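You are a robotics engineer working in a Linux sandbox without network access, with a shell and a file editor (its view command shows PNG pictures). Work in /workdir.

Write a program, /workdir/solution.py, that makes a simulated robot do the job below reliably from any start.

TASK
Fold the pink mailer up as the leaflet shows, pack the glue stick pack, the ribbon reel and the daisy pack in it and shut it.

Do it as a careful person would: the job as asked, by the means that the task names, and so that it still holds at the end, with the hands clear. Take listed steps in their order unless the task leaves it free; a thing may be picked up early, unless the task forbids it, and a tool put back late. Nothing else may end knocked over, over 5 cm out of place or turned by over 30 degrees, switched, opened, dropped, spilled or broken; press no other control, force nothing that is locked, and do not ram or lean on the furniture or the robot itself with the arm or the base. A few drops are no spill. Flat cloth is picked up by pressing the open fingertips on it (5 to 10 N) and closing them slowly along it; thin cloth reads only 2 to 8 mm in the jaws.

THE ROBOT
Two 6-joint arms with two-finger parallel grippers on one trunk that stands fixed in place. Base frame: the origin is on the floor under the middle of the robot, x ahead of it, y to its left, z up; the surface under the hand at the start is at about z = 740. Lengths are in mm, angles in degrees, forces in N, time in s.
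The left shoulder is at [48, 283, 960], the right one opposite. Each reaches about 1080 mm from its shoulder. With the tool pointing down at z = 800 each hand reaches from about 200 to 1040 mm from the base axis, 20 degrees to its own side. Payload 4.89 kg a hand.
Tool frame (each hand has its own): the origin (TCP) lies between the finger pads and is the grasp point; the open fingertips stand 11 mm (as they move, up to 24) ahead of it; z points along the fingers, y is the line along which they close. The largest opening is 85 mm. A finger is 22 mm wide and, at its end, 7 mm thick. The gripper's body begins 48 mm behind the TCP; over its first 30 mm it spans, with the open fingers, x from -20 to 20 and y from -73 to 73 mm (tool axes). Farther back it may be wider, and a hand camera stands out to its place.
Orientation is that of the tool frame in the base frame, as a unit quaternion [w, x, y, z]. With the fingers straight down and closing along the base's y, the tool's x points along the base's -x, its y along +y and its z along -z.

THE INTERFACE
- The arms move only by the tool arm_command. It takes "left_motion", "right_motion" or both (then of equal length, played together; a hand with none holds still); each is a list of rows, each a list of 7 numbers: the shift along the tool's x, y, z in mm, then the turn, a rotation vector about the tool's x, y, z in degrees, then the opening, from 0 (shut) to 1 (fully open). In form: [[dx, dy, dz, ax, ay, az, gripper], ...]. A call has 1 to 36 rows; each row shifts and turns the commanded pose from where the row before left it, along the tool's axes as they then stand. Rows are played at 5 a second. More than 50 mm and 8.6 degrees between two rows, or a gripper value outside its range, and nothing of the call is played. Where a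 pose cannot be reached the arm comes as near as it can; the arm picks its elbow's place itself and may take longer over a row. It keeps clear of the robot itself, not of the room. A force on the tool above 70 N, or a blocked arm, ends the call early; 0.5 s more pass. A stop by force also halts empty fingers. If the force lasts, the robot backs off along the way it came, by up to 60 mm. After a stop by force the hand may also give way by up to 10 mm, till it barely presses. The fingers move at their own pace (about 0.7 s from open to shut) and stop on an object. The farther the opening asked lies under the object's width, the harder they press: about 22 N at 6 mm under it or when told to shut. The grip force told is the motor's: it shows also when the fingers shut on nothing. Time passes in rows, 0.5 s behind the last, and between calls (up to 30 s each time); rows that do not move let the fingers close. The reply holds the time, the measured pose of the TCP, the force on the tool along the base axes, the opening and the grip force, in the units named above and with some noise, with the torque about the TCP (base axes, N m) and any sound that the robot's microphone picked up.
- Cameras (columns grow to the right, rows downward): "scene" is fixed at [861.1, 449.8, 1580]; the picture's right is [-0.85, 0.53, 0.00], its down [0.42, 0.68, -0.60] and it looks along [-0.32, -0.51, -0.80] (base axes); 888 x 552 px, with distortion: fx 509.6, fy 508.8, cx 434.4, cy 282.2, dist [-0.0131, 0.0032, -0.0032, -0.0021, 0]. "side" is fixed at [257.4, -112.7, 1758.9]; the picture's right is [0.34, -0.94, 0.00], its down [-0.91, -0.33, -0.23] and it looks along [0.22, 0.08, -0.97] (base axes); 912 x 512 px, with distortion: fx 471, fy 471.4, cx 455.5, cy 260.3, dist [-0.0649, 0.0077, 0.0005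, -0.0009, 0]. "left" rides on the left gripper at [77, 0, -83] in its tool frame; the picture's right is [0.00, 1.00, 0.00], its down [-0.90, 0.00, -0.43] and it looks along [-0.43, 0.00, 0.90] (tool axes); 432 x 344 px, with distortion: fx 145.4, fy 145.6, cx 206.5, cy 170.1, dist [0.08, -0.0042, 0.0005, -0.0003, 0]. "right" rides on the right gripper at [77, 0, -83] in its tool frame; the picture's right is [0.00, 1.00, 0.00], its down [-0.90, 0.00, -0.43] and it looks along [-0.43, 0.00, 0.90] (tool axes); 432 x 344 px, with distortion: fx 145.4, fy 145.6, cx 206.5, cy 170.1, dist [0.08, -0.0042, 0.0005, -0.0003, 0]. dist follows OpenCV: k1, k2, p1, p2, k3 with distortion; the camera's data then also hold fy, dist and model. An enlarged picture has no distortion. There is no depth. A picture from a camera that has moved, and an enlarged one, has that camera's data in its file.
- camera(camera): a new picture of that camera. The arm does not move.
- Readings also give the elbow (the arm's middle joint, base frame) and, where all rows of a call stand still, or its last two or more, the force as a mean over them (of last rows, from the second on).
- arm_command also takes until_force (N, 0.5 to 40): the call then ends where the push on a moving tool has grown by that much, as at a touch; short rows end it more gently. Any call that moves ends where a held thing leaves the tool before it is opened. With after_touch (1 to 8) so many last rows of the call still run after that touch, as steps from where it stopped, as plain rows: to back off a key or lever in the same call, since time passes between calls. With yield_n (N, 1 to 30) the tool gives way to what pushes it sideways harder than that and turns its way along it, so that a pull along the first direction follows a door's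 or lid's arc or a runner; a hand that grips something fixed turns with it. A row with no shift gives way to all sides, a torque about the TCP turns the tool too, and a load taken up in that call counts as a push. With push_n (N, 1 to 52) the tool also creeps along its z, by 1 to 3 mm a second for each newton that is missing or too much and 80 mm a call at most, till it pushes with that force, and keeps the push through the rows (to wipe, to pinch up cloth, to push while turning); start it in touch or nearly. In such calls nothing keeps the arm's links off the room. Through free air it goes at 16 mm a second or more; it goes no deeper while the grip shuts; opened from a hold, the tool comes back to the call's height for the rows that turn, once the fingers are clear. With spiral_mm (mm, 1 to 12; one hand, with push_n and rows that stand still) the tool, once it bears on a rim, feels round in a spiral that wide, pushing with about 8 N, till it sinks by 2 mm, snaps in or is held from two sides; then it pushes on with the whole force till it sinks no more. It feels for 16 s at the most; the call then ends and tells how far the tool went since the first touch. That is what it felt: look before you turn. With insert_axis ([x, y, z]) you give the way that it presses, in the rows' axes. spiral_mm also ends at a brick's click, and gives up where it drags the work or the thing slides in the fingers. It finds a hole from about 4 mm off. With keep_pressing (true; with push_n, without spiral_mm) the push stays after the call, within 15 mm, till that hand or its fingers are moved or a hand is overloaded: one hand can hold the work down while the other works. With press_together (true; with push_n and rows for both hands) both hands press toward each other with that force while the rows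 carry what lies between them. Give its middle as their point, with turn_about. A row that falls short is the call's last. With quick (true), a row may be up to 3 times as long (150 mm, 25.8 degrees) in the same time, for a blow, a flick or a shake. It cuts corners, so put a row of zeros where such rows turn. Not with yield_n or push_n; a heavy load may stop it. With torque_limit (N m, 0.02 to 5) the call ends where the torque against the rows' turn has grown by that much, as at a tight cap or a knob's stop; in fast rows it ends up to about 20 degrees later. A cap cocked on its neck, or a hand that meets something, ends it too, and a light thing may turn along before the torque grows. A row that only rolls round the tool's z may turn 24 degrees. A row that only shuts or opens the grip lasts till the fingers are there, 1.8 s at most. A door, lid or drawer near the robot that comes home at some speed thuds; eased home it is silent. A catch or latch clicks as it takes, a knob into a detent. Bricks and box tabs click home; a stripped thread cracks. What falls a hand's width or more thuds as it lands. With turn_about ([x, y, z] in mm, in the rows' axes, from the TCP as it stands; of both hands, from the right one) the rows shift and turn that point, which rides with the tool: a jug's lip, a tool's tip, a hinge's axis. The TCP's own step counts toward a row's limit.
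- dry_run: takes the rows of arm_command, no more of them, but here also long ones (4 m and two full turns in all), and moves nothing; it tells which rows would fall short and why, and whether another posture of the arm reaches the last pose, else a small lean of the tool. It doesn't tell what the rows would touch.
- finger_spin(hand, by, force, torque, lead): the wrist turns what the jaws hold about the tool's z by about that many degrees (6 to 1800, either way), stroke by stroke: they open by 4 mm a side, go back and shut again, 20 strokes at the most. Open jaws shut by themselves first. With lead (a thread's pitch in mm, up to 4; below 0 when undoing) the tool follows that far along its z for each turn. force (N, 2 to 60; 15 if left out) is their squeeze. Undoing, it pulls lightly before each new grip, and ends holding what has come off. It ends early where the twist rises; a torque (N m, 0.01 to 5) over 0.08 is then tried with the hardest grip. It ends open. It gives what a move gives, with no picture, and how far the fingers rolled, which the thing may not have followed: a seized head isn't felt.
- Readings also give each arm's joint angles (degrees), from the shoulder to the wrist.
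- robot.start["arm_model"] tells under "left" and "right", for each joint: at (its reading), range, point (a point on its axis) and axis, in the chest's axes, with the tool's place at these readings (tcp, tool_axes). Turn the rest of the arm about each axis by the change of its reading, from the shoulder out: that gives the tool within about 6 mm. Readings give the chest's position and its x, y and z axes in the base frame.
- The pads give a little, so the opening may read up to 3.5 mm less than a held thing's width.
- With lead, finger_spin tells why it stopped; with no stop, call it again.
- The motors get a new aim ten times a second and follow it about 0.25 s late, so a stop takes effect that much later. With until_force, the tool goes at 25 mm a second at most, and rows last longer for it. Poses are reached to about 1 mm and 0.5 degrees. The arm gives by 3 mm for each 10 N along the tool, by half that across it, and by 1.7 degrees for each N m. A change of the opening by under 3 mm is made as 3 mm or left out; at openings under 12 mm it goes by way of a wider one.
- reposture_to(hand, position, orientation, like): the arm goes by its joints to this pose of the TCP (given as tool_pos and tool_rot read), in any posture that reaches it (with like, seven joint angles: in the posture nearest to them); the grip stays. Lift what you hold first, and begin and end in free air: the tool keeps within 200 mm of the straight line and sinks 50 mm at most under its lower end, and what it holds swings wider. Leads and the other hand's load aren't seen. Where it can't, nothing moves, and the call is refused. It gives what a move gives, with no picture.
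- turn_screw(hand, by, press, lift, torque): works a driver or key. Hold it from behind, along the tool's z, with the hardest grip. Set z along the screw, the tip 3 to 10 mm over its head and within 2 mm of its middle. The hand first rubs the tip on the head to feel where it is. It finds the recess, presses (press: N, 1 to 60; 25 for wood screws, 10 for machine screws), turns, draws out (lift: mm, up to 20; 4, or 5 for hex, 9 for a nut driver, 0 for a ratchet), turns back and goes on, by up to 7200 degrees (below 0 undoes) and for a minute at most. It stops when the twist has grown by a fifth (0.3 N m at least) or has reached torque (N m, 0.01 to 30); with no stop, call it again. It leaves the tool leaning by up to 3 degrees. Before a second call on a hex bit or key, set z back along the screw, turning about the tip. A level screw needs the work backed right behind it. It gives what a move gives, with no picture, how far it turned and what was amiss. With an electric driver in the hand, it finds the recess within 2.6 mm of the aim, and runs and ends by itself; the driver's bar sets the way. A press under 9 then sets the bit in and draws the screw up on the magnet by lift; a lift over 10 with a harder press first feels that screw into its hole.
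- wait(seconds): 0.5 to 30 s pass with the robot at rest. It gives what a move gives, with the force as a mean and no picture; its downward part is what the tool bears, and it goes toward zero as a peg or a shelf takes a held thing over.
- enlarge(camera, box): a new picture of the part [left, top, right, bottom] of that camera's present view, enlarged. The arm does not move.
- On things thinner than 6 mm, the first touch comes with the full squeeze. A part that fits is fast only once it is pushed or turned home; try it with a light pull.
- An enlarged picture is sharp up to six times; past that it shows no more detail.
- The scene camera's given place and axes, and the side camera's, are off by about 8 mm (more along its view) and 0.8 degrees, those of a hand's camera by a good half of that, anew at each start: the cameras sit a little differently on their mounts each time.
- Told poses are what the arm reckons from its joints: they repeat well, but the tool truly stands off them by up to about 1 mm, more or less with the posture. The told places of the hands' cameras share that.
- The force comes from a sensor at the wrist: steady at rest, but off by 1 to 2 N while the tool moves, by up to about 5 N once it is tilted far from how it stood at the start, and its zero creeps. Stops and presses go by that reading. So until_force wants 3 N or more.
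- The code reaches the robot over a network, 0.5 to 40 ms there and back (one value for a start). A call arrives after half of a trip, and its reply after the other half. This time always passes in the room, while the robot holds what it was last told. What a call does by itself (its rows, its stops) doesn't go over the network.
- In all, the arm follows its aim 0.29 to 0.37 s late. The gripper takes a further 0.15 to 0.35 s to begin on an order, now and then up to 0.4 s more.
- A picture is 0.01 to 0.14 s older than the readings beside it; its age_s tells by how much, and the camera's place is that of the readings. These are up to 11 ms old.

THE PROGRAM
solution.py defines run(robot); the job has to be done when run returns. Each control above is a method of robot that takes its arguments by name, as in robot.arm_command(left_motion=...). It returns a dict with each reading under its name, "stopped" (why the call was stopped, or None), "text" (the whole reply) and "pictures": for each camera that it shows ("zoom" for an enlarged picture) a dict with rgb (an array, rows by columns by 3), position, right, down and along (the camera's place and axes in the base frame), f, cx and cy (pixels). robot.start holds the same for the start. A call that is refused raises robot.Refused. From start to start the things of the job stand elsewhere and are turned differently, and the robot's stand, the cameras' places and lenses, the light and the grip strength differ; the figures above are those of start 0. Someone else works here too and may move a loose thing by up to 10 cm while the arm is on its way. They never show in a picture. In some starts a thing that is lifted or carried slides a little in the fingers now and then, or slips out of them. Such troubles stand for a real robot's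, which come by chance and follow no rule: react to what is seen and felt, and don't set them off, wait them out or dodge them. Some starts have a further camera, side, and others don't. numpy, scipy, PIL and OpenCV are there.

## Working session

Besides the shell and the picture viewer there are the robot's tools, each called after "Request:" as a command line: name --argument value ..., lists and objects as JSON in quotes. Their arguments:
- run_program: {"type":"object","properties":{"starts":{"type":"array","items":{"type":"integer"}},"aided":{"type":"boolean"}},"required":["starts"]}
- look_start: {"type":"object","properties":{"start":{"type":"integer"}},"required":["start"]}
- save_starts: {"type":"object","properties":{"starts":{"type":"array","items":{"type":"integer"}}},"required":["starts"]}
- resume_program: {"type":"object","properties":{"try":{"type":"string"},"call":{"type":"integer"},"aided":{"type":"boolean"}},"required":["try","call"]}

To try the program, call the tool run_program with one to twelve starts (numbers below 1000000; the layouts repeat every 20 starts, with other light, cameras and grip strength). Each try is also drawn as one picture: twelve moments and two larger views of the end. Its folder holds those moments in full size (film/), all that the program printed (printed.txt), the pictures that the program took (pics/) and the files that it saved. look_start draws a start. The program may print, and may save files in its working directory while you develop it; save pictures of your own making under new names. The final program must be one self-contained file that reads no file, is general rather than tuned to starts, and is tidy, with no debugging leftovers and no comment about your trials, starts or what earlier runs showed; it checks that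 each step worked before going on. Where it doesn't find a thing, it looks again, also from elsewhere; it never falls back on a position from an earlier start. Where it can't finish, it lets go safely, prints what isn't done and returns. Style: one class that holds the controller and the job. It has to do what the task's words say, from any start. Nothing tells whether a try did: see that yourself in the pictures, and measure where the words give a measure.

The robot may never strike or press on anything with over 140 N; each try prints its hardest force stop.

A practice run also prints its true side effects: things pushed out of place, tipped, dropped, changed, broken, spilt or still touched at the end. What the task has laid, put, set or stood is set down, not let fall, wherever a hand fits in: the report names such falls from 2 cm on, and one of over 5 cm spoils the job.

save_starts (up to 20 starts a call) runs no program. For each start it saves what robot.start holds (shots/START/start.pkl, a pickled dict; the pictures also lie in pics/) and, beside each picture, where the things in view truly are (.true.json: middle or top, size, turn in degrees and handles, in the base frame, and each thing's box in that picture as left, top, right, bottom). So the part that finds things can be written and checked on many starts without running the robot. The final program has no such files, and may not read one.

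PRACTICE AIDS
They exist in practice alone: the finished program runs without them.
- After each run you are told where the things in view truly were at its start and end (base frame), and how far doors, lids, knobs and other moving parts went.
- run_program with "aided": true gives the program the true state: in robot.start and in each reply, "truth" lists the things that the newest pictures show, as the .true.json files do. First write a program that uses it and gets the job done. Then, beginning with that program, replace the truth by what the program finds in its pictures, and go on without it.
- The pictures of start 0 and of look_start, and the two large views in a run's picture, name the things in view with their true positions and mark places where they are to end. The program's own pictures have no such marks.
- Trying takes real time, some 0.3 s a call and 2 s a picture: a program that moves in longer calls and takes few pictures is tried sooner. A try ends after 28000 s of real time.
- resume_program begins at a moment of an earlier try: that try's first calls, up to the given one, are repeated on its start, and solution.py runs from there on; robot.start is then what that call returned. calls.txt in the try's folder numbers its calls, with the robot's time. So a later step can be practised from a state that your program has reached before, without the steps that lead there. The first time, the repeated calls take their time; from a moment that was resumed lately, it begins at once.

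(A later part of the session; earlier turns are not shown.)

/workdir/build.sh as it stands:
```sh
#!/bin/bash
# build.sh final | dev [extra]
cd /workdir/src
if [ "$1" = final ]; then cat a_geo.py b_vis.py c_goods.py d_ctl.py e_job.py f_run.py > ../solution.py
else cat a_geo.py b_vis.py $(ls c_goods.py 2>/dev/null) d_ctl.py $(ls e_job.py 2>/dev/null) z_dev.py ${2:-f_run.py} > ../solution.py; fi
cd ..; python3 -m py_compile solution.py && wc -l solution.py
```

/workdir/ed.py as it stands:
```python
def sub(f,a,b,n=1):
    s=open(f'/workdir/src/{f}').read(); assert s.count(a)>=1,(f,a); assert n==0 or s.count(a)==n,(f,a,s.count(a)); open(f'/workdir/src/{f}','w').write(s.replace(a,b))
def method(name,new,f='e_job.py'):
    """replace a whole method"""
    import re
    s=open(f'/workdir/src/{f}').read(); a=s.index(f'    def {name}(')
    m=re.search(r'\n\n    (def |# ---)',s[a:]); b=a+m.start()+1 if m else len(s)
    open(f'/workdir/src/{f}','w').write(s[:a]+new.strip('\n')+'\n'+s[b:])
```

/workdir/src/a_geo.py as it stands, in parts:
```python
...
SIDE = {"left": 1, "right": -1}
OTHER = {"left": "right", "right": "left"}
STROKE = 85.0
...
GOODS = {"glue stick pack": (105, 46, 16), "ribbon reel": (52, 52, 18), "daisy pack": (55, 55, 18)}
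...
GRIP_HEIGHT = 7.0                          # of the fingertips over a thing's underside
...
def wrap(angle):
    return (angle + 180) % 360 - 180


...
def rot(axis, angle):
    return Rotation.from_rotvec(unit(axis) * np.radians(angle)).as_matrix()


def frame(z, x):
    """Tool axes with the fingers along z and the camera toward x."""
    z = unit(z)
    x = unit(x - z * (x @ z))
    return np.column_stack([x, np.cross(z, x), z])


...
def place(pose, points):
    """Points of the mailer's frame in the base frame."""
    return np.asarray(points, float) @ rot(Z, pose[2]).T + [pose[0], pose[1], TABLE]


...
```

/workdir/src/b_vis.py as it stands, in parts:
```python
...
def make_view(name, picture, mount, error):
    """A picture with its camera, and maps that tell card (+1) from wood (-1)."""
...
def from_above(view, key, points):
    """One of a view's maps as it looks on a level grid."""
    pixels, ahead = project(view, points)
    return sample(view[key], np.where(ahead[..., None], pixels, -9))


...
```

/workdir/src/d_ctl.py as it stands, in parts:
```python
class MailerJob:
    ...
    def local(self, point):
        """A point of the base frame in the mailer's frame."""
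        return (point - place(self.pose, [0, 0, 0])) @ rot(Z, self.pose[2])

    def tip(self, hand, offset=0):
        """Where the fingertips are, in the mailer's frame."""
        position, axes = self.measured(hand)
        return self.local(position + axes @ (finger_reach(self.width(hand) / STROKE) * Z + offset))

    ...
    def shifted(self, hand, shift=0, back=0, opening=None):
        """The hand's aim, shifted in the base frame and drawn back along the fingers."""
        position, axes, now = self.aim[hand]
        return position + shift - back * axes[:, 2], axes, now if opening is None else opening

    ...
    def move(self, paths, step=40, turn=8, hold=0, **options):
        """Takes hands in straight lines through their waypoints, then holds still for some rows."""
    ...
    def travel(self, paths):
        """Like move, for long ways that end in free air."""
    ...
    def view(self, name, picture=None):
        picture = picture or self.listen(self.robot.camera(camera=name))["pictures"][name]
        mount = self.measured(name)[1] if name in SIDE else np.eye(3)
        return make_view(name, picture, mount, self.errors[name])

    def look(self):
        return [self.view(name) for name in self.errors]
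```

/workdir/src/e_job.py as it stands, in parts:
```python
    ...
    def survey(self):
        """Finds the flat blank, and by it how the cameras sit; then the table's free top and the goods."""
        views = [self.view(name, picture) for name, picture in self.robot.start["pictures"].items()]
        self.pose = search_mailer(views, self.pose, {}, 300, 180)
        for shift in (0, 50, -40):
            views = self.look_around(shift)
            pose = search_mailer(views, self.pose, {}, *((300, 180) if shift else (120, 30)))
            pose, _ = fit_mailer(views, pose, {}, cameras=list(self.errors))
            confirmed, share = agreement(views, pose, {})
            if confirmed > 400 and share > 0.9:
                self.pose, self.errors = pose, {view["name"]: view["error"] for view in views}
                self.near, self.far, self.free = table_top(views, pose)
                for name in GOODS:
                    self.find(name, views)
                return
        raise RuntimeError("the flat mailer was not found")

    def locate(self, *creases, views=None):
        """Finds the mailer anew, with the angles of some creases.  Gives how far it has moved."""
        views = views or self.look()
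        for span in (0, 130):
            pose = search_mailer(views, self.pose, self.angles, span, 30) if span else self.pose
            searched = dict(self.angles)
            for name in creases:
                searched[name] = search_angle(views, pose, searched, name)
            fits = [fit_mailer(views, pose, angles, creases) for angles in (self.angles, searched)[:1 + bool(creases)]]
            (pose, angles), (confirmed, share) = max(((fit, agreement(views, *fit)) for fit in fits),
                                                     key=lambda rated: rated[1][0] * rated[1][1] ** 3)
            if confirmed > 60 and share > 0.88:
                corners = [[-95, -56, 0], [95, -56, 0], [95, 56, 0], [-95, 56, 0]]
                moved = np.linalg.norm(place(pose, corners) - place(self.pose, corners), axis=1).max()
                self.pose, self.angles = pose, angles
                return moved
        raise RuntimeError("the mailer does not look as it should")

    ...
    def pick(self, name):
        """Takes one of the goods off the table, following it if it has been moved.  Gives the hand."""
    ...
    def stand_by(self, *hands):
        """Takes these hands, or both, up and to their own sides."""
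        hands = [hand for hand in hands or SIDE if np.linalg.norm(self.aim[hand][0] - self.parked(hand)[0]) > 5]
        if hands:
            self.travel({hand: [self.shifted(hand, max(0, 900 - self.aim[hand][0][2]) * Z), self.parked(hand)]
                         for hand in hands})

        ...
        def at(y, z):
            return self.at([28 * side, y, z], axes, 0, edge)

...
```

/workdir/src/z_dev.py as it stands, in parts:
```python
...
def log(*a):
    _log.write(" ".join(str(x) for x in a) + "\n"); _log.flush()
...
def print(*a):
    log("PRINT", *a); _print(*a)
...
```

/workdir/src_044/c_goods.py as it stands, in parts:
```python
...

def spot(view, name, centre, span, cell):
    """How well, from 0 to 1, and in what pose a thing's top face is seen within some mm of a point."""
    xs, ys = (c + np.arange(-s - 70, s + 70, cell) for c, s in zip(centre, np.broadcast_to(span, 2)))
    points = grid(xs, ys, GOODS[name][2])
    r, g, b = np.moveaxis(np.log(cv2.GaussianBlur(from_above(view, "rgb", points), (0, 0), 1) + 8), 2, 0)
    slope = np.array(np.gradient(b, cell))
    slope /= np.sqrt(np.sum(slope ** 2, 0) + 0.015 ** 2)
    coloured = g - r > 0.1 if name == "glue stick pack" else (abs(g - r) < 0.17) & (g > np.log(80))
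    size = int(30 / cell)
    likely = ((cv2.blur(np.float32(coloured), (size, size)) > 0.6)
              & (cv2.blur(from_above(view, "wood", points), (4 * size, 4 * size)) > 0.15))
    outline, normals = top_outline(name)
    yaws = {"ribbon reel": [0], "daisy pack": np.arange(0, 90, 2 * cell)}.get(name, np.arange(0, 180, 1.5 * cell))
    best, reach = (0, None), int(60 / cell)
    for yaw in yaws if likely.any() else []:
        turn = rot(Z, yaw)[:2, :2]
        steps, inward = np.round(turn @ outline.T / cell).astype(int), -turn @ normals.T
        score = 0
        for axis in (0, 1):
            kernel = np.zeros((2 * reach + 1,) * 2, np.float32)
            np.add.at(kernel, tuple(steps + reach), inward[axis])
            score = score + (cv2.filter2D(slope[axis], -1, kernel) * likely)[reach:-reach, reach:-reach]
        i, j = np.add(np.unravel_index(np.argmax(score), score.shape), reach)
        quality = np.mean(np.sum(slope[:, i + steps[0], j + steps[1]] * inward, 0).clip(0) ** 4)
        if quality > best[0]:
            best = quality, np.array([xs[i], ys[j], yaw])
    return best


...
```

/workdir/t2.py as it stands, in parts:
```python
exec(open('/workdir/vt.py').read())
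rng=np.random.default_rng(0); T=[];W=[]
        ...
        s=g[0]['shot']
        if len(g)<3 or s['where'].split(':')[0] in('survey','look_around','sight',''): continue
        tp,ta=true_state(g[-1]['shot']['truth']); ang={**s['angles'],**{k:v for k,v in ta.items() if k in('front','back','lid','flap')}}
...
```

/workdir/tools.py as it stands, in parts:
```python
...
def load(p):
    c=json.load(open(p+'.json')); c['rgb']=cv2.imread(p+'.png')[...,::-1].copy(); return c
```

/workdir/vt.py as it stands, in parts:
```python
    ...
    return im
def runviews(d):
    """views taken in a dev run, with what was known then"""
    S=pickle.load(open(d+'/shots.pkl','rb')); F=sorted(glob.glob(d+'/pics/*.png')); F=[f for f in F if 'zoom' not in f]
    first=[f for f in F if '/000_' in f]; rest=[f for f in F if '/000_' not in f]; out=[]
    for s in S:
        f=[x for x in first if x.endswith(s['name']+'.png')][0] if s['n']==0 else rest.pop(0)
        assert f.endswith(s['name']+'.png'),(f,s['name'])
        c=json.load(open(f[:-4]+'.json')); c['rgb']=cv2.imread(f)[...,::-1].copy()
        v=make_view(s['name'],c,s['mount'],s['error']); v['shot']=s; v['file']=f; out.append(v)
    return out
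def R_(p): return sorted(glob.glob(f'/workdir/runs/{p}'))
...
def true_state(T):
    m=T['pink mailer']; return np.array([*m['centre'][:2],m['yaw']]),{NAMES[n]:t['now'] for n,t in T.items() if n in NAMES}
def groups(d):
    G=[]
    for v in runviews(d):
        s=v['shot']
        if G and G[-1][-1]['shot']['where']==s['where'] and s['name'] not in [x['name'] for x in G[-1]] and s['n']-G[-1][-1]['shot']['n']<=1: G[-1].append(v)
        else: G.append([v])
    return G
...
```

```bash
cd /workdir; cat > t3.py <<'E'
exec(open('/workdir/vt.py').read())
rows=[]
for d in R_('049_*')[:12]:
    G=groups(d)
    g=[g for g in G if g[0]['shot']['where'].startswith('shut')]
    if not g: continue
    g=g[0]; s=g[0]['shot']; pose,ang=true_state(s['truth'])
    ims=[]
    for v in g:
        xs=np.arange(-110,110,1.); ys=np.arange(-70,70,1.)
        P=place(pose,np.stack([*np.meshgrid(xs,ys[::-1]),np.full((len(ys),len(xs)),37.)],-1))
        im=from_above(v,'rgb',P)[...,::-1].astype('u1').copy(); cv2.putText(im,d[-3:]+v['name'],(2,12),0,.4,(0,0,0),1); ims.append(im)
    rows.append(np.hstack(ims+[np.zeros_like(ims[0])]*(4-len(ims))))
cv2.imwrite('tmp.png',np.vstack(rows[:7]))
E
python3 t3.py; grep -n "pack:\|crease_flap\|stand_by" runs/049_start220/log.txt | tail -32 | cut -c1-140
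```

```text
4:[11] stand_by:831 |l -273,-188,239 |r 416,86,238 box -0,-1,1,1d
22:[25] stand_by:831 |r 416,85,237 box -0,-1,1,1d
40:[39] stand_by:831 |l -274,-187,238 box -0,-1,1,1d
85:[97] stand_by:831 |r 122,463,237 box 2,0,4,-0d,t1
147:  LOC crease_flap:1140 moved 0.4 pose [596.3  -0.5 -89.9] agree 628 0.97 {'lid': 9, 'flap': -8}  box 0,-0,1,-0d 2s
151:[171] crease_flap:1144 |r 35,37,257 w51.2 box 0,-1,2,-0d
152:[172] crease_flap:1145 |r 36,39,192 w51.2 box 0,-1,2,-0d
153:[173] crease_flap:1146 |r 36,41,194 F1,5,1 e4 w3.1 box 0,-4,2,-1d,t1 BW=90 L=4
154:[174] crease_flap:1149 |r 35,131,140 F1,-0,7 e3 w2.8 box 0,-1,2,-0d BW=87 L=-49 TF=110
155:[175] crease_flap:1151 |r 36,91,182 w2.8 box 0,-0,2,-0d BW=90 L=-24 LIW=88 TF=55
156:[176] crease_flap:1153 |r 36,91,182 w33.9 box 0,-1,2,-0d
157:[177] crease_flap:1154 |r 35,55,242 w33.9 |l -95,-5,26 w25.5 box 0,-1,1,-0d LWT=92
158:[178] crease_flap:1155 |l -95,-5,96 w25.5 box 0,-1,1,-0d
159:[179] stand_by:831 |l -372,-144,239 |r 371,-148,238 box 0,-1,1,-0d
160:  LOC crease_flap:1157 moved 5.5 pose [592.7  -2.9 -90.5] agree 1024 0.97 {'lid': -18, 'flap': 60}  box -2,2,1,1d 1s
161:  LOC pack:775 moved 0.2 pose [592.8  -3.  -90.5] agree 1041 0.97 {'lid': -18}  box -2,2,1,0d 1s
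172:[196] pack:787 |l -219,-8,37 w45.6 box -2,2,1,0d
174:[197] pack:790 |l 0,0,57 w45.6 box -2,2,1,0d
181:[202] pack:793 |l -200,-60,176 w36.4 box -2,0,1,0d
182:[203] stand_by:831 |l -374,-146,238 box -2,0,1,0d
183:  LOC pack:775 moved 2.3 pose [591.   -3.  -90.8] agree 1039 0.97 {'lid': -19}  box -2,2,1,1d 1s
194:[216] pack:787 |r 221,-10,36 w52.1 box -2,2,1,1d
196:[217] pack:790 |r -35,1,58 w52.1 box -2,2,1,1d
203:[222] pack:793 |r 201,-60,175 w41.7 box -2,2,1,1d
204:[223] stand_by:831 |r 370,-136,238 box -2,2,1,1d
205:  LOC pack:775 moved 0.1 pose [591.1  -3.  -90.7] agree 1036 0.97 {'lid': -19}  box -2,2,1,1d 1s
216:[236] pack:787 |r 219,-8,36 w54.0 box -2,2,1,1d
218:[237] pack:790 |r 33,0,58 w54.0 box -2,2,1,1d
225:[242] pack:793 |r 200,-60,175 w45.1 box -2,3,1,1d
226:[243] stand_by:831 |r 369,-136,239 box -2,3,1,1d
241:[261] stand_by:831 |r 369,-136,239 box -1,1,1,1d
250:[274] stand_by:831 |l -375,-144,238 box -2,2,1,0d
```

View /workdir/tmp.png

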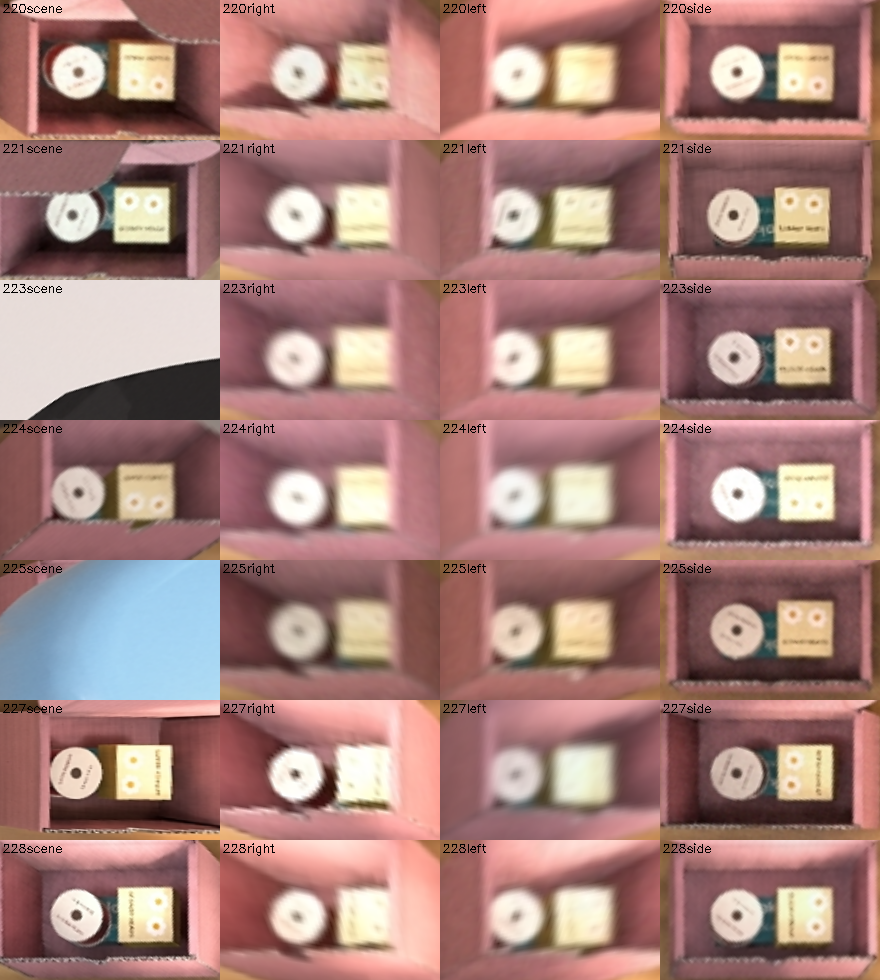

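```bash
cd /workdir; python3 - <<'E'
exec(open('/workdir/ed.py').read())
sub('e_job.py','if confirmed > 60 and share > 0.88:','if confirmed > 60 and share > 0.8:')
sub('e_job.py','if confirmed > 400 and share > 0.9:','if confirmed > 400 and share > 0.85:')
E
cat > expdrop.txt <<'E'
import os
rng = np.random.default_rng(int.from_bytes(os.urandom(4), "little"))
def tr(name):
    t = j.th[name]; return f"{name} {j.local(np.array(t['centre'], float))} yaw {wrap(t['yaw'] - j.pose[2]):.0f} tilt {t.get('tilt')}"
for name in GOODS:
    j.stand_by(); j.locate("lid")
    hand = j.pick(name)
    side, closed = -SIDE[hand], j.aim[hand][2]
    axes = frame(-Z, side * X if GOODS[name][0] > STROKE else -Y)
    def over(x, y, bottom, o=closed):
        return (*j.at([x, y, bottom + GRIP_HEIGHT], axes, GOODS[name][1] / STROKE)[:2], o)
    j.travel({hand: over(side * 220, -8, 30)})
    x0 = rng.uniform(60, 150); wide = (GOODS[name][1] + 12) / STROKE
    j.move({hand: over(side * (x0 + 135), -8, 82)})
    rows = [over(side * (x0 + 45 * k), -8, 82, closed if k > 0 else wide) for k in (2, 1, 0, -1, -2)]
    j.carried = None
    j.move({hand: rows}, 49, hold=3)
    j.travel({hand: j.at([side * 60, -20, 190], frame(-Z, -Y), 1)})
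    j.view(hand); print("DROP", round(side * x0), tr(name))
    j.travel({hand: j.at([0, 20, 220], frame(-Z, -Y), 1)})
    j.view(hand)
    t = j.th[name]; j.goods[name] = np.array([*t["centre"][:2], t["yaw"]], float)
j.stand_by(); j.look()
for name in GOODS: print("END", tr(name))
E
python3 mkres.py 049_start220 179 "$(cat expdrop.txt)"; sed -n 176,186p runs/049_start220/calls.txt | cut -c1-120
```

```text
1413 solution.py
176 368.0 s arm_command
177 369.4 s arm_command
178 370.5 s arm_command
179 375.4 s arm_command
180 375.4 s camera
181 375.5 s camera
182 375.5 s camera
183 375.6 s camera
184 376.6 s camera
185 376.7 s camera
186 376.8 s camera
```

Request:
resume_program --try "049_start220" --call 179 --aided true

```text
start 220: the program ran to its end; ended at 453 s after 64 calls; force stops 0; side effects: kit ribbon was dropped, not set down; kit daisies was dropped, not set down; glue stick pack was let fall 2 cm into its place; ribbon reel was let fall 7 cm into its place; daisy pack was let fall 8 cm into its place; picture: runs/050_start220/film.png
truly, at the start (base frame, mm): pink mailer middle [522.0, 48.0, 741.0], turned -111.0 degrees; glue stick pack middle [681.0, 317.0, 748.0], turned -34.0 degrees; pink mailer inside top [526.0, 47.0, 743.0], turned -111.0 degrees; ribbon reel middle [593.0, -387.0, 749.0], turned 111.0 degrees; daisy pack middle [443.0, -308.0, 749.0], turned 139.0 degrees; pink mailer left wall top middle [582.0, 202.0, 741.0], turned to 0.0 degrees (shut 90.0, open 0.0); pink mailer left outer wall middle [569.0, 169.0, 741.0], turned to -0.0 degrees (shut 90.0, open 0.0); pink mailer left inner wall middle [594.0, 234.0, 741.0], turned to 0.0 degrees (shut 90.0, open 0.0); pink mailer left front ear middle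 [485.0, 191.0, 741.0], turned to -0.0 degrees (shut 90.0, open 0.0); pink mailer left back ear middle [646.0, 129.0, 741.0], turned to 0.0 degrees (shut 90.0, open 0.0); pink mailer front wall middle [440.0, 80.0, 741.0], turned to 0.0 degrees (shut 90.0, open 0.0); pink mailer back wall middle [604.0, 16.0, 741.0], turned to -0.0 degrees (shut 90.0, open 0.0); pink mailer left lid wing middle [725.0, 88.0, 741.0], turned to 0.0 degrees (shut 90.0, open 0.0); pink mailer right lid wing middle [645.0, -118.0, 741.0], turned to 0.0 degrees (shut 90.0, open 0.0); pink mailer lid middle [685.0, -15.0, 741.0], turned to -0.0 degrees (shut 90.0, open 0.0); pink mailer right back ear middle [559.0, -95.0, 741.0], turned to 0.0 degrees (shut 90.0, open 0.0)
truly, at the end (base frame, mm): pink mailer middle [595.0, -1.0, 741.0], turned -90.0 degrees; glue stick pack middle [586.0, 65.0, 788.0], turned -90.0 degrees; pink mailer inside top [599.0, -1.0, 743.0], turned -90.0 degrees; ribbon reel middle [583.0, -41.0, 752.0], turned -113.0 degrees; daisy pack middle [585.0, -133.0, 749.0], turned 88.0 degrees; pink mailer right wall top middle [595.0, -96.0, 805.0], turned to 87.0 degrees (shut 90.0, open 0.0); pink mailer left wall top middle [595.0, 94.0, 804.0], turned to 91.8 degrees (shut 90.0, open 0.0); pink mailer right lid wing middle [674.0, -111.0, 855.0], turned to 0.1 degrees (shut 90.0, open 0.0); pink mailer left lid wing middle [676.0, 109.0, 854.0], turned to -4.4 degrees (shut 90.0, open 0.0); pink mailer right outer wall middle [595.0, -100.0, 773.0], turned to 89.6 degrees (shut 90.0, open 0.0); pink mailer left outer wall middle [595.0, 97.0, 773.0], turned to 89.6 degrees (shut 90.0, open 0.0); pink mailer right inner wall middle [595.0, -92.0, 774.0], turned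 to 92.4 degrees (shut 90.0, open 0.0); pink mailer left inner wall middle [595.0, 90.0, 773.0], turned to 87.6 degrees (shut 90.0, open 0.0); pink mailer tuck flap middle [682.0, -1.0, 929.0], turned to 55.0 degrees (shut 90.0, open 0.0)
truly, parts that move: pink mailer left wall top turns from 90 (shut) to 0 (open) degrees: 0 at the start, 0 to 99.7 on the way, 91.8 at the end; pink mailer left outer wall turns from 90 (shut) to 0 (open) degrees: -0 at the start, -0 to 90.4 on the way, 89.6 at the end; pink mailer left inner wall turns from 90 (shut) to 0 (open) degrees: 0 at the start, 0 to 111 on the way, 87.6 at the end; pink mailer left front ear turns from 90 (shut) to 0 (open) degrees: -0 at the start, -0 to 161.2 on the way, 89.5 at the end; pink mailer left back ear turns from 90 (shut) to 0 (open) degrees: 0 at the start, -53.1 to 163.3 on the way, 89.5 at the end; pink mailer front wall turns from 90 (shut) to 0 (open) degrees: 0 at the start, 0 to 90 on the way, 89.5 at the end; pink mailer back wall turns from 90 (shut) to 0 (open) degrees: -0 at the start, -0.2 to 154.4 on the way, 89.6 at the end; pink mailer left lid wing turns from 90 (shut) to 0 (open) degrees: 0 at the start, -4.4 to 0.1 on the way, -4.4 at the end
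DROP -68 glue stick pack [-67.9  -7.5  48. ] yaw 1 tilt 49
DROP 86 ribbon reel [38.  -9.6 12. ] yaw -22 tilt 180
DROP 134 daisy pack [130.   -6.7   9. ] yaw 179 tilt 0
END glue stick pack [-68.   -7.5  48. ] yaw 1 tilt 49
END ribbon reel [38.  -9.5 12. ] yaw -22 tilt 180
END daisy pack [130.   -6.7   9. ] yaw 179 tilt 0
```

```bash
cd /workdir; cat > t4.py <<'E'
exec(open('/workdir/vt.py').read())
rows=[]
for d in sys.argv[1:]:
    V=[v for v in runviews(R_(d)[0]) if v['shot']['where']=='' and v['name'] in SIDE]
    ims=[cv2.resize(v['rgb'][...,::-1].astype('u1')[40:300,40:390],None,fx=1.1,fy=1.1) for v in V[:6]]
    rows+= [np.hstack(ims[0::2]),np.hstack(ims[1::2])]
cv2.imwrite('tmp.png',np.vstack(rows))
E
python3 t4.py '050*'
```

```text
(no output)
```

View /workdir/tmp.png

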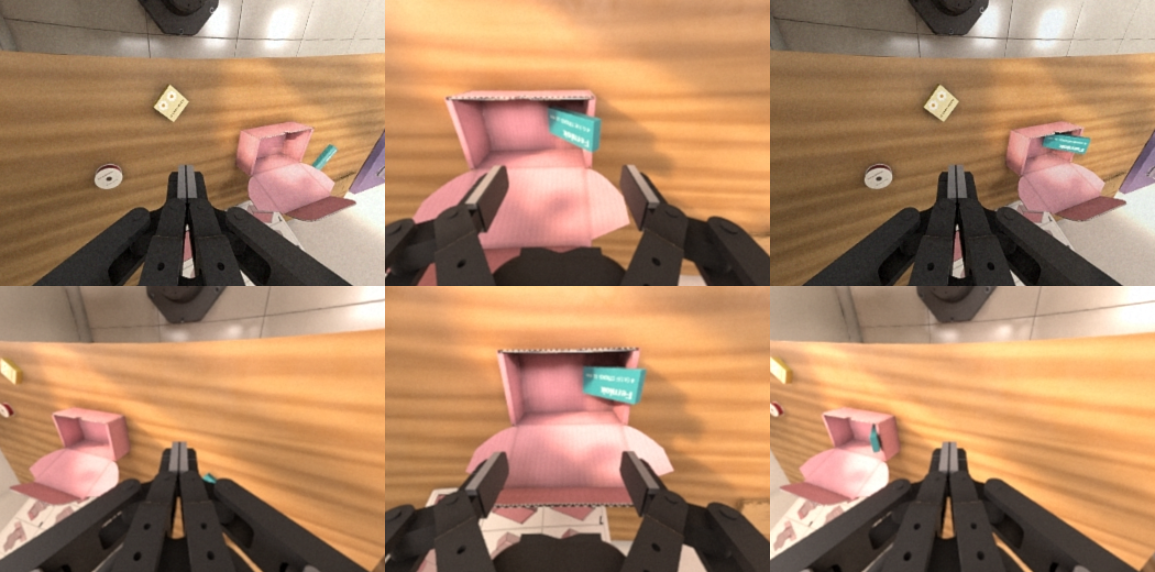

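```bash
cd /workdir; grep -E "^\[|PRINT" runs/050_start220/log.txt | cut -c1-110 | sed -n 1,60p | grep -n -B3 -A1 DROP; tail -3 runs/050_start220/calls.txt
cat > expdrag.txt <<'E'
def tr(name):
    t = j.th[name]; return f"{name} {j.local(np.array(t['centre'], float))} yaw {wrap(t['yaw'] - j.pose[2]):.0f} tilt {t.get('tilt')}"
def drag(hand, start, end):
    axes = frame(-Z, -SIDE[hand] * X)
    j.travel({hand: j.at([*start, 110], axes)})
    j.move({hand: j.at([*start, 8], axes)}, 10, until_force=3)
    j.move({hand: j.at([*end, j.tip(hand)[2]], axes)}, 5, push_n=5)
    j.move({hand: j.shifted(hand, 100 * Z)})
j.stand_by(); j.look()
for name in ("daisy pack", "glue stick pack", "glue stick pack", "ribbon reel"):
    p = j.local(np.array(j.th[name]["centre"], float))[:2]
    hand = "left" if p[0] < 0 else "right"
    j.stand_by(OTHER[hand])
    drag(hand, p, (230, -8) if abs(p[0]) > 100 else (-15, 0) if name[0] == "g" else (60, 10))
    j.travel({hand: j.at([0, -10, 190], frame(-Z, -Y), 1)}); j.view(hand)
    print("DRAGGED", tr(name))
E
python3 mkres.py 050_start220 999 "$(cat expdrag.txt)"
```

```text
8-[14]  |l -204,-8,89 w45.1 box -2,2,1,1d
9-[15]  |l 21,-8,92 w58.5 box -2,2,1,1d
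10-[16]  |l -61,-20,190 w85.1 box -2,2,1,1d
11:PRINT DROP -68 glue stick pack [-67.9  -7.5  48. ] yaw 1 tilt 49
12-[18]  |l 1,20,220 w85.1 box -2,2,1,1d
--
21-[34]  |r 221,-8,89 w51.5 box -2,2,1,1d
22-[35]  |r -5,-8,93 w64.7 box -2,2,1,1d
23-[36]  |r 60,-20,191 w85.1 box -2,2,1,1d
24:PRINT DROP 86 ribbon reel [38.  -9.6 12. ] yaw -22 tilt 180
25-[38]  |r 0,21,219 w85.1 box -2,2,1,1d
--
34-[54]  |r 269,-8,89 w54.0 box -2,2,1,1d
35-[55]  |r 44,-8,92 w67.2 box -2,2,1,1d
36-[56]  |r 60,-19,191 w85.1 box -2,2,1,1d
37:PRINT DROP 134 daisy pack [130.   -6.7   9. ] yaw 179 tilt 0
38-[58]  |r -0,20,219 w85.1 box -2,2,1,1d
241 452.7 s camera
242 452.8 s camera
243 452.8 s cameraTraceback (most recent call last):
  File "/workdir/mkres.py", line 5, in <module>
    L=open(d+'/log.txt').read(); m=re.search(r'SURVEY \[(.*?)\] (\S+) (\S+)',L); yaw=float(m.group(1).split()[2])
                                                                                           ^^^^^^^
AttributeError: 'NoneType' object has no attribute 'group'
```

```bash
cd /workdir; python3 - <<'E'
s=open('mkres.py').read()
s=s.replace("L=open(d+'/log.txt').read();","L=''.join(open(f).read() for f in sorted(glob.glob('/workdir/runs/*_'+d.split('_')[-1]+'/log.txt')));")
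open('mkres.py','w').write(s)
E
python3 mkres.py 050_start220 999 "$(cat expdrag.txt)"; head -12 src/x_res.py | cut -c1-200
```

```text
1405 solution.py


def run(robot):
    j = MailerJob(robot)
    j.errors = {k: np.array(v) for k, v in {'scene': [0.7768212550675739, -17.506883001016046, 0.8557094414559675, 0.5412550088610781, -0.6132276330941467, -1.3021805270081115], 'right': [0.5393234530
    j.pose = np.array([592.8775543550727, -3.0941708579157856, -90.50049625086524]); j.angles = {'front': 90.0, 'back': 85.33438314811681, 'left back ear': 88.0, 'right back ear': 88.0, 'right front e
    j.near, j.far = 360.0, 839.0; j.holder = "left"; j.helper = OTHER[j.holder]
    j.goods = {k: np.array(v, float) for k, v in {'glue stick pack': [586.0, 65.0, -90.0], 'ribbon reel': [583.0, -41.0, -113.0], 'daisy pack': [585.0, -133.0, 88.0]}.items()}
    j.free = grid(np.arange(j.near+75,j.far-60,15),np.arange(-515,600,15),0).reshape(-1,3)[:,:2]
    for h in SIDE:
        if j.width(h) < 11: j.aim[h] = (*j.aim[h][:2], 0.0)
    def tr(name):
```

Request:
resume_program --try "050_start220" --call 239 --aided true

```text
start 220: the program ran to its end; ended at 526 s after 31 calls; force stops 0; side effects: kit ribbon was dropped, not set down; glue stick pack was let fall 2 cm into its place; ribbon reel was let fall 7 cm into its place; picture: runs/051_start220/film.png
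truly, at the start (base frame, mm): pink mailer middle [522.0, 48.0, 741.0], turned -111.0 degrees; glue stick pack middle [681.0, 317.0, 748.0], turned -34.0 degrees; pink mailer inside top [526.0, 47.0, 743.0], turned -111.0 degrees; ribbon reel middle [593.0, -387.0, 749.0], turned 111.0 degrees; daisy pack middle [443.0, -308.0, 749.0], turned 139.0 degrees; pink mailer left wall top middle [582.0, 202.0, 741.0], turned to 0.0 degrees (shut 90.0, open 0.0); pink mailer left outer wall middle [569.0, 169.0, 741.0], turned to -0.0 degrees (shut 90.0, open 0.0); pink mailer left inner wall middle [594.0, 234.0, 741.0], turned to 0.0 degrees (shut 90.0, open 0.0); pink mailer left front ear middle [485.0, 191.0, 741.0], turned to -0.0 degrees (shut 90.0, open 0.0); pink mailer left back ear middle [646.0, 129.0, 741.0], turned to 0.0 degrees (shut 90.0, open 0.0); pink mailer front wall middle [440.0, 80.0, 741.0], turned to 0.0 degrees (shut 90.0, open 0.0); pink mailer back wall middle [604.0, 16.0, 741.0], turned to -0.0 degrees (shut 90.0, open 0.0); pink mailer left lid wing middle [725.0, 88.0, 741.0], turned to 0.0 degrees (shut 90.0, open 0.0); pink mailer right lid wing middle [645.0, -118.0, 741.0], turned to 0.0 degrees (shut 90.0, open 0.0); pink mailer lid middle [685.0, -15.0, 741.0], turned to -0.0 degrees (shut 90.0, open 0.0); pink mailer right back ear middle [559.0, -95.0, 741.0], turned to 0.0 degrees (shut 90.0, open 0.0)
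truly, at the end (base frame, mm): pink mailer middle [598.0, -2.0, 741.0], turned -90.0 degrees; glue stick pack middle [589.0, 64.0, 788.0], turned -90.0 degrees; pink mailer inside top [602.0, -2.0, 743.0], turned -90.0 degrees; ribbon reel middle [587.0, -43.0, 752.0], turned -116.0 degrees; daisy pack middle [491.0, -277.0, 749.0], turned 126.0 degrees; pink mailer tuck flap middle [685.0, -2.0, 929.0], turned to 55.0 degrees (shut 90.0, open 0.0); pink mailer lid middle [677.0, -2.0, 855.0], turned to -23.4 degrees (shut 90.0, open 0.0); pink mailer right wall top middle [598.0, -97.0, 805.0], turned to 87.0 degrees (shut 90.0, open 0.0); pink mailer right lid wing middle [677.0, -112.0, 855.0], turned to 0.1 degrees (shut 90.0, open 0.0); pink mailer left wall top middle [598.0, 93.0, 804.0], turned to 91.8 degrees (shut 90.0, open 0.0); pink mailer left lid wing middle [679.0, 108.0, 854.0], turned to -4.4 degrees (shut 90.0, open 0.0); pink mailer front wall middle [541.0, -2.0, 773.0], turned to 89.5 degrees (shut 90.0, open 0.0); pink mailer back wall middle [655.0, -2.0, 773.0], turned to 89.6 degrees (shut 90.0, open 0.0); pink mailer right inner wall middle [598.0, -93.0, 774.0], turned to 92.4 degrees (shut 90.0, open 0.0); pink mailer left inner wall middle [598.0, 90.0, 773.0], turned to 87.5 degrees (shut 90.0, open 0.0); pink mailer right outer wall middle [598.0, -100.0, 773.0], turned to 89.6 degrees (shut 90.0, open 0.0)
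truly, parts that move: pink mailer left wall top turns from 90 (shut) to 0 (open) degrees: 0 at the start, 0 to 91.8 on the way, 91.8 at the end; pink mailer left outer wall turns from 90 (shut) to 0 (open) degrees: -0 at the start, -0 to 89.6 on the way, 89.6 at the end; pink mailer left inner wall turns from 90 (shut) to 0 (open) degrees: 0 at the start, 0 to 87.6 on the way, 87.5 at the end; pink mailer left front ear turns from 90 (shut) to 0 (open) degrees: -0 at the start, -0 to 89.5 on the way, 89.5 at the end; pink mailer left back ear turns from 90 (shut) to 0 (open) degrees: 0 at the start, 0 to 0 on the way, 0 at the end; pink mailer front wall turns from 90 (shut) to 0 (open) degrees: 0 at the start, 0 to 89.5 on the way, 89.5 at the end; pink mailer back wall turns from 90 (shut) to 0 (open) degrees: -0 at the start, -0 to 89.6 on the way, 89.6 at the end; pink mailer left lid wing turns from 90 (shut) to 0 (open) degrees: 0 at the start, -4.4 to 0 on the way, -4.4 at the end
DRAGGED daisy pack [274.8 -99.5   9. ] yaw -143 tilt 0
DRAGGED glue stick pack [-69.   -7.5  48. ] yaw 1 tilt 49
DRAGGED glue stick pack [-69.   -7.5  48. ] yaw 1 tilt 49
DRAGGED ribbon reel [40.  -5.5 12. ] yaw -25 tilt 180
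```

```bash
cd /workdir; cut -c1-200 runs/051_start220/log.txt
```

```text
[1] stand_by:832 |r 369,-140,238 box -2,2,1,1d LFE=90 LIW=88 LLW=-4 LOW=90 LWT=92 RFE=90 RIW=92 ROW=90 RWT=87
[6]  |r 283,-113,110 box -2,2,1,1d BW=90 FW=90 L=-24 TF=55
     * {'stopped in row 11 (right hand)': "the force on the tool changed by as much as was asked; the commanded pose now lies on the row's line, as far along as the tool got"}
[7]  |r 283,-112,18 box -2,2,1,1d
     ~ daisy pack [491.0, -277.0, 749.0] 0
[8]  |r 230,-9,-0 box -2,2,1,1d
[9]  |r 231,-10,99 box -2,2,1,1d
[10]  |r -0,-11,190 w85.1 box -2,2,1,1d
PRINT DRAGGED daisy pack [274.8 -99.5   9. ] yaw -143 tilt 0
[12] stand_by:832 |r 369,-140,238 box -2,2,1,1d
[13]  |l -68,-8,110 box -2,2,1,1d
     * {'stopped in row 6 (left hand)': "the force on the tool changed by as much as was asked; the commanded pose now lies on the row's line, as far along as the tool got"}
[14]  |l -67,-8,71 box -3,2,1,1d
[15]  |l -16,0,51 box -3,2,1,1d
[16]  |l -16,0,152 box -3,2,1,1d
[17]  |l 0,-10,190 w85.1 box -3,2,1,1d
PRINT DRAGGED glue stick pack [-69.   -7.5  48. ] yaw 1 tilt 49
[19]  |l -69,-8,110 box -3,2,1,1d
     * {'stopped in row 5 (left hand)': "the force on the tool changed by as much as was asked; the commanded pose now lies on the row's line, as far along as the tool got"}
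[20]  |l -69,-8,72 box -3,2,1,1d
[21]  |l -15,0,53 box -3,2,1,1d
[22]  |l -15,0,152 box -3,2,1,1d
[23]  |l 0,-10,190 w85.1 box -3,2,1,1d
PRINT DRAGGED glue stick pack [-69.   -7.5  48. ] yaw 1 tilt 49
[25] stand_by:832 |l -372,-148,237 e2 box -3,2,1,1d
[26]  |r 38,-10,110 box -3,2,1,1d
     * {'stopped in row 11 (right hand)': "the force on the tool changed by as much as was asked; the commanded pose now lies on the row's line, as far along as the tool got"}
[27]  |r 38,-10,20 box -3,2,1,1d
[28]  |r 60,10,21 F-1,-1,3 box -1,5,1,1d
[29]  |r 61,10,120 box -1,5,1,1d
[30]  |r -0,-10,190 w85.1 box -1,5,1,1d
PRINT DRAGGED ribbon reel [40.  -5.5 12. ] yaw -25 tilt 180
```

```bash
cd /workdir; cat > t4.py <<'E'
exec(open('/workdir/vt.py').read())
ims=[]
for d in sys.argv[1:]:
    V=[v for v in runviews(R_(d)[0]) if v['shot']['where']=='' and v['name'] in SIDE]
    for v in V:
        pose=v['shot']['pose']; eye=(v['position']-place(pose,[0,0,0]))@rot(Z,pose[2])
        if abs(eye[0])>100: continue
        xs=np.arange(-170,170,1.); ys=np.arange(-80,80,1.)
        P=place(pose,np.stack([*np.meshgrid(xs,ys[::-1]),np.full((len(ys),len(xs)),28.)],-1))
        im=from_above(v,'rgb',P)[...,::-1].astype('u1').copy(); cv2.rectangle(im,(170-89,80-55),(170+89,80+55),(0,0,0),1)
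        cv2.putText(im,str(eye.round()),(2,12),0,.4,(0,0,0),1); ims.append(im)
ims+=[np.zeros_like(ims[0])]*(-len(ims)%3)
cv2.imwrite('tmp.png',np.vstack([np.hstack(ims[i:i+3]) for i in range(0,len(ims),3)]))
E
python3 t4.py '050*' '051*'
```

```text
(no output)
```

View /workdir/tmp.png

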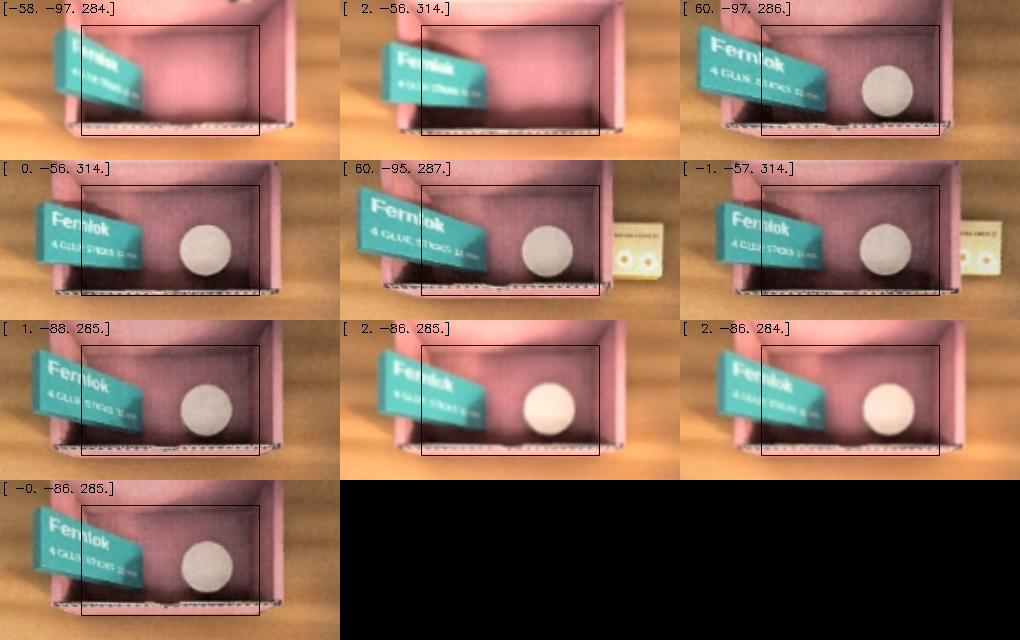

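```bash
cd /workdir; cat > t3.py <<'E'
exec(open('/workdir/vt.py').read())
for d in R_('049_*')+R_('046_*'):
    try: G=groups(d)
    except Exception as e: continue
    g=[g for g in G if g[0]['shot']['where'].startswith('shut')]
    if not g: continue
    g=g[0]; s=g[0]['shot']; pose,ang=true_state(s['truth'])
    xs=np.arange(-88,88,2.); ys=np.arange(-44,54,2.); L=np.stack([*np.meshgrid(xs,ys),np.full((len(ys),len(xs)),37.)],-1); P=place(pose,L)
    o=d[-3:]
    for v in g:
        if v['name']=='scene': continue
        r,gg,b=np.moveaxis(np.log(from_above(v,'rgb',P)+8),2,0); q=gg-r
        reel=np.hypot(L[...,0]+35,L[...,1])<18; da=(abs(L[...,0]-25)<12)&(abs(L[...,1])<20); bg=(abs(L[...,1])>36)|(abs(L[...,0])>72)
        o+=f" |{v['name'][0]} med {np.median(q):.2f} p25 {np.percentile(q,25):.2f} bg95 {np.percentile(q[bg],95):.2f} reel {np.median(q[reel]):.2f} da {np.median(q[da]):.2f}"
    print(o.replace('-0.','-.').replace(' 0.',' +.'))
E
python3 t3.py
```

```text
220 |r med -.32 p25 -.42 bg95 -.22 reel -.02 da -.03 |l med -.37 p25 -.46 bg95 -.27 reel -.01 da -.01 |s med -.40 p25 -.44 bg95 -.39 reel -.03 da -.05
221 |r med -.29 p25 -.36 bg95 -.20 reel -.01 da -.00 |l med -.27 p25 -.35 bg95 -.15 reel -.03 da -.03 |s med -.34 p25 -.36 bg95 -.29 reel -.08 da -.10
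223 |r med -.32 p25 -.38 bg95 -.22 reel -.07 da -.03 |l med -.34 p25 -.41 bg95 -.21 reel -.05 da -.02 |s med -.34 p25 -.37 bg95 -.33 reel -.09 da -.11
224 |r med -.32 p25 -.37 bg95 -.19 reel -.01 da -.01 |l med -.24 p25 -.35 bg95 -.17 reel -.02 da -.01 |s med -.33 p25 -.35 bg95 -.32 reel -.00 da -.00
225 |r med -.28 p25 -.38 bg95 -.19 reel -.07 da -.08 |l med -.32 p25 -.41 bg95 -.21 reel -.11 da -.12 |s med -.38 p25 -.40 bg95 -.37 reel -.14 da -.17
227 |r med -.31 p25 -.40 bg95 -.18 reel -.01 da +.00 |l med -.25 p25 -.36 bg95 -.17 reel -.06 da +.02 |s med -.38 p25 -.45 bg95 -.37 reel -.11 da -.08
228 |r med -.29 p25 -.41 bg95 -.20 reel -.04 da -.03 |l med -.32 p25 -.43 bg95 -.19 reel -.05 da -.03 |s med -.36 p25 -.39 bg95 -.31 reel -.07 da -.02
230 |r med -.38 p25 -.42 bg95 -.28 reel -.09 da -.07 |l med -.34 p25 -.38 bg95 -.18 reel -.07 da -.06 |s med -.45 p25 -.49 bg95 -.42 reel -.16 da -.18
232 |r med -.39 p25 -.45 bg95 -.27 reel -.10 da -.09 |l med -.22 p25 -.30 bg95 -.10 reel +.02 da +.02 |s med -.35 p25 -.37 bg95 -.34 reel -.09 da -.11
233 |r med -.35 p25 -.39 bg95 -.23 reel -.01 da -.00 |l med -.34 p25 -.42 bg95 -.21 reel -.07 da -.07 |s med -.33 p25 -.37 bg95 -.32 reel -.04 da -.06
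202 |r med -.30 p25 -.37 bg95 -.23 reel -.06 da -.07 |l med -.40 p25 -.48 bg95 -.28 reel -.14 da -.12 |s med -.42 p25 -.43 bg95 -.41 reel -.16 da -.19
209 |r med -.37 p25 -.46 bg95 -.26 reel -.10 da -.09 |l med -.31 p25 -.41 bg95 -.21 reel -.04 da -.02 |s med -.38 p25 -.40 bg95 -.37 reel -.08 da -.08
218 |r med -.31 p25 -.38 bg95 -.20 reel -.06 da -.07 |l med -.31 p25 -.40 bg95 -.18 reel -.02 da -.01 |s med -.35 p25 -.37 bg95 -.35 reel -.06 da -.07
219 |r med -.29 p25 -.36 bg95 -.18 reel -.00 da -.00 |l med -.31 p25 -.41 bg95 -.23 reel -.06 da -.06 |s med -.33 p25 -.35 bg95 -.32 reel -.02 da -.02
```

```bash
cd /workdir; python3 - <<'E'
exec(open('/workdir/ed.py').read())
sub('c_goods.py','slope = np.array(np.gradient(b, cell))','slope = np.array(np.gradient(b + 1.5 * (g - r), cell))')
sub('c_goods.py','''              & (cv2.blur(from_above(view, "wood", points), (4 * size, 4 * size)) > 0.15))''','''              & (cv2.blur(abs(from_above(view, "card", points)), (4 * size, 4 * size)) > 0.15))''')
E
cat > t5.py <<'E'
"""spot on the table: true and false qualities, errors; old against new"""
exec(open('/workdir/vt.py').read())
from multiprocessing import Pool
new=spot
exec(open('/workdir/src/c_goods.py').read().replace('b + 1.5 * (g - r)','b').replace('abs(from_above(view, "card", points))','from_above(view, "wood", points)').replace('def spot','def old'))
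def work(d):
    cv2.setNumThreads(1); out=[]
    V=runviews(d); E={v['name']:v['error'] for v in V}; nsurvey=0
    for v in V:
        s=v['shot']; w=s['where'].split(':')[0]
        if w=='look_around' and s['n']<12: kind='survey'; v['error']=E[v['name']]
        elif w=='sight': kind='sight'
        else: continue
        for name in GOODS:
            t=s['truth'].get(name)
            if not t or t['centre'][2]>752: continue
            c=np.array(t['centre'][:2],float)
            if kind=='sight' and np.linalg.norm(v['position'][:2]-c)>100: continue
            for k,f in (('old',old),('new',new)):
                q,p=f(v,name,c,130,1.5) if kind=='sight' else f(v,name,(660,0),(320,620),3)
                out.append((k,kind,name,q,999 if p is None else np.linalg.norm(p[:2]-c),d[-3:],s['n'],v['name'],p))
    return out
R=sum(Pool(8).map(work,R_('049_*')),[])
pickle.dump(R,open('t5.pkl','wb'))
for kind in('sight','survey'):
  for name in GOODS:
    for k in('old','new'):
        A=np.array([(r[3],r[4]) for r in R if r[:3]==(k,kind,name)]); ok=A[:,1]<15; acc=A[:,0]>.68
        print(kind,name[:5],k,len(A),'hit',(ok&acc).sum(),'q true min/p10/med',np.round(100*np.percentile(A[ok,0],[0,10,50])),'false max',np.round(100*np.sort(A[~ok,0])[-3:]),'err med/max',np.percentile(A[ok&acc,1],[50,100]))
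E
nproc; time python3 t5.py
```

```text
Shell command timed out.
Tool interaction exceeded 880.0 seconds.
```

```bash

```

```text
(no output)
```

```bash
pkill -f t5.py; nproc; free -g | head -2; ps aux --sort=-%cpu | head -5 | cut -c1-150
```

```text
2
               total        used        free      shared  buff/cache   available
Mem:               3           0           3           0           0           3
USER       PID %CPU %MEM    VSZ   RSS TTY      STAT START   TIME COMMAND
root        52  2.2  0.0      0     0 ?        S    08:00  10:12 [kswapd0]
root         1  0.4  0.3  69320 13144 ?        S<Ll 08:00   2:08 /process_api --firecracker-init --addr 0.0.0.0:2024 --max-ws-buffer-size 32768 --bloc
root      7572  0.3  0.0      0     0 ?        I    15:20   0:04 [kworker/1:1-virtio_vsock]
```

```bash
cd /workdir; python3 - <<'E'
s=open('vt.py').read()
s=s.replace('def runviews(d):','def runviews(d,want=lambda s:True):').replace('''        c=json.load(open(f[:-4]+'.json')); c['rgb']=cv2.imread(f)[...,::-1].copy()
        v=make_view(s['name']''','''        if not want(s): continue
        c=json.load(open(f[:-4]+'.json')); c['rgb']=cv2.imread(f)[...,::-1].copy()
        v=make_view(s['name']''')
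open('vt.py','w').write(s)
s=open('t5.py').read()
s=s.replace("V=runviews(d); E={v['name']:v['error'] for v in V}; nsurvey=0","V=runviews(d,lambda s:s['where'].startswith('sight') or (s['where'].startswith('look_around') and 6<s['n']<12)); E={s['name']:s['error'] for s in pickle.load(open(d+'/shots.pkl','rb'))}")
s=s.replace("from multiprocessing import Pool\n","").replace("R=sum(Pool(8).map(work,R_('049_*')),[])","R=sum(map(work,R_('049_*')),[])")
open('t5.py','w').write(s)
E
time timeout 500 python3 t5.py
```

```text
sight glue  old 44 hit 44 q true min/p10/med [88. 89. 91.] false max [] err med/max [2.2 6. ]
sight glue  new 44 hit 44 q true min/p10/med [94. 94. 95.] false max [] err med/max [2.1 6. ]
sight ribbo old 65 hit 65 q true min/p10/med [95. 97. 97.] false max [] err med/max [2.7 4.7]
sight ribbo new 65 hit 65 q true min/p10/med [97. 98. 98.] false max [] err med/max [2.7 4.7]
sight daisy old 49 hit 47 q true min/p10/med [64. 90. 93.] false max [45.] err med/max [2.7 4.7]
sight daisy new 49 hit 47 q true min/p10/med [66. 92. 94.] false max [47.] err med/max [2.7 4.7]
survey glue  old 48 hit 36 q true min/p10/med [45. 72. 78.] false max [45. 46. 49.] err med/max [3.6 8. ]
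survey glue  new 48 hit 37 q true min/p10/med [57. 86. 89.] false max [51. 53. 54.] err med/max [ 4.2 12.5]
survey ribbo old 48 hit 36 q true min/p10/med [77. 90. 93.] false max [49. 50. 61.] err med/max [3.2 7.6]
survey ribbo new 48 hit 36 q true min/p10/med [72. 94. 96.] false max [52. 55. 67.] err med/max [2.8 8.9]
survey daisy old 48 hit 31 q true min/p10/med [52. 73. 84.] false max [56. 59. 61.] err med/max [2.8 8.9]
survey daisy new 48 hit 31 q true min/p10/med [72. 83. 87.] false max [58. 59. 64.] err med/max [2.8 8.9]
real	5m26.021s
user	5m17.884s
sys	0m6.016s
```

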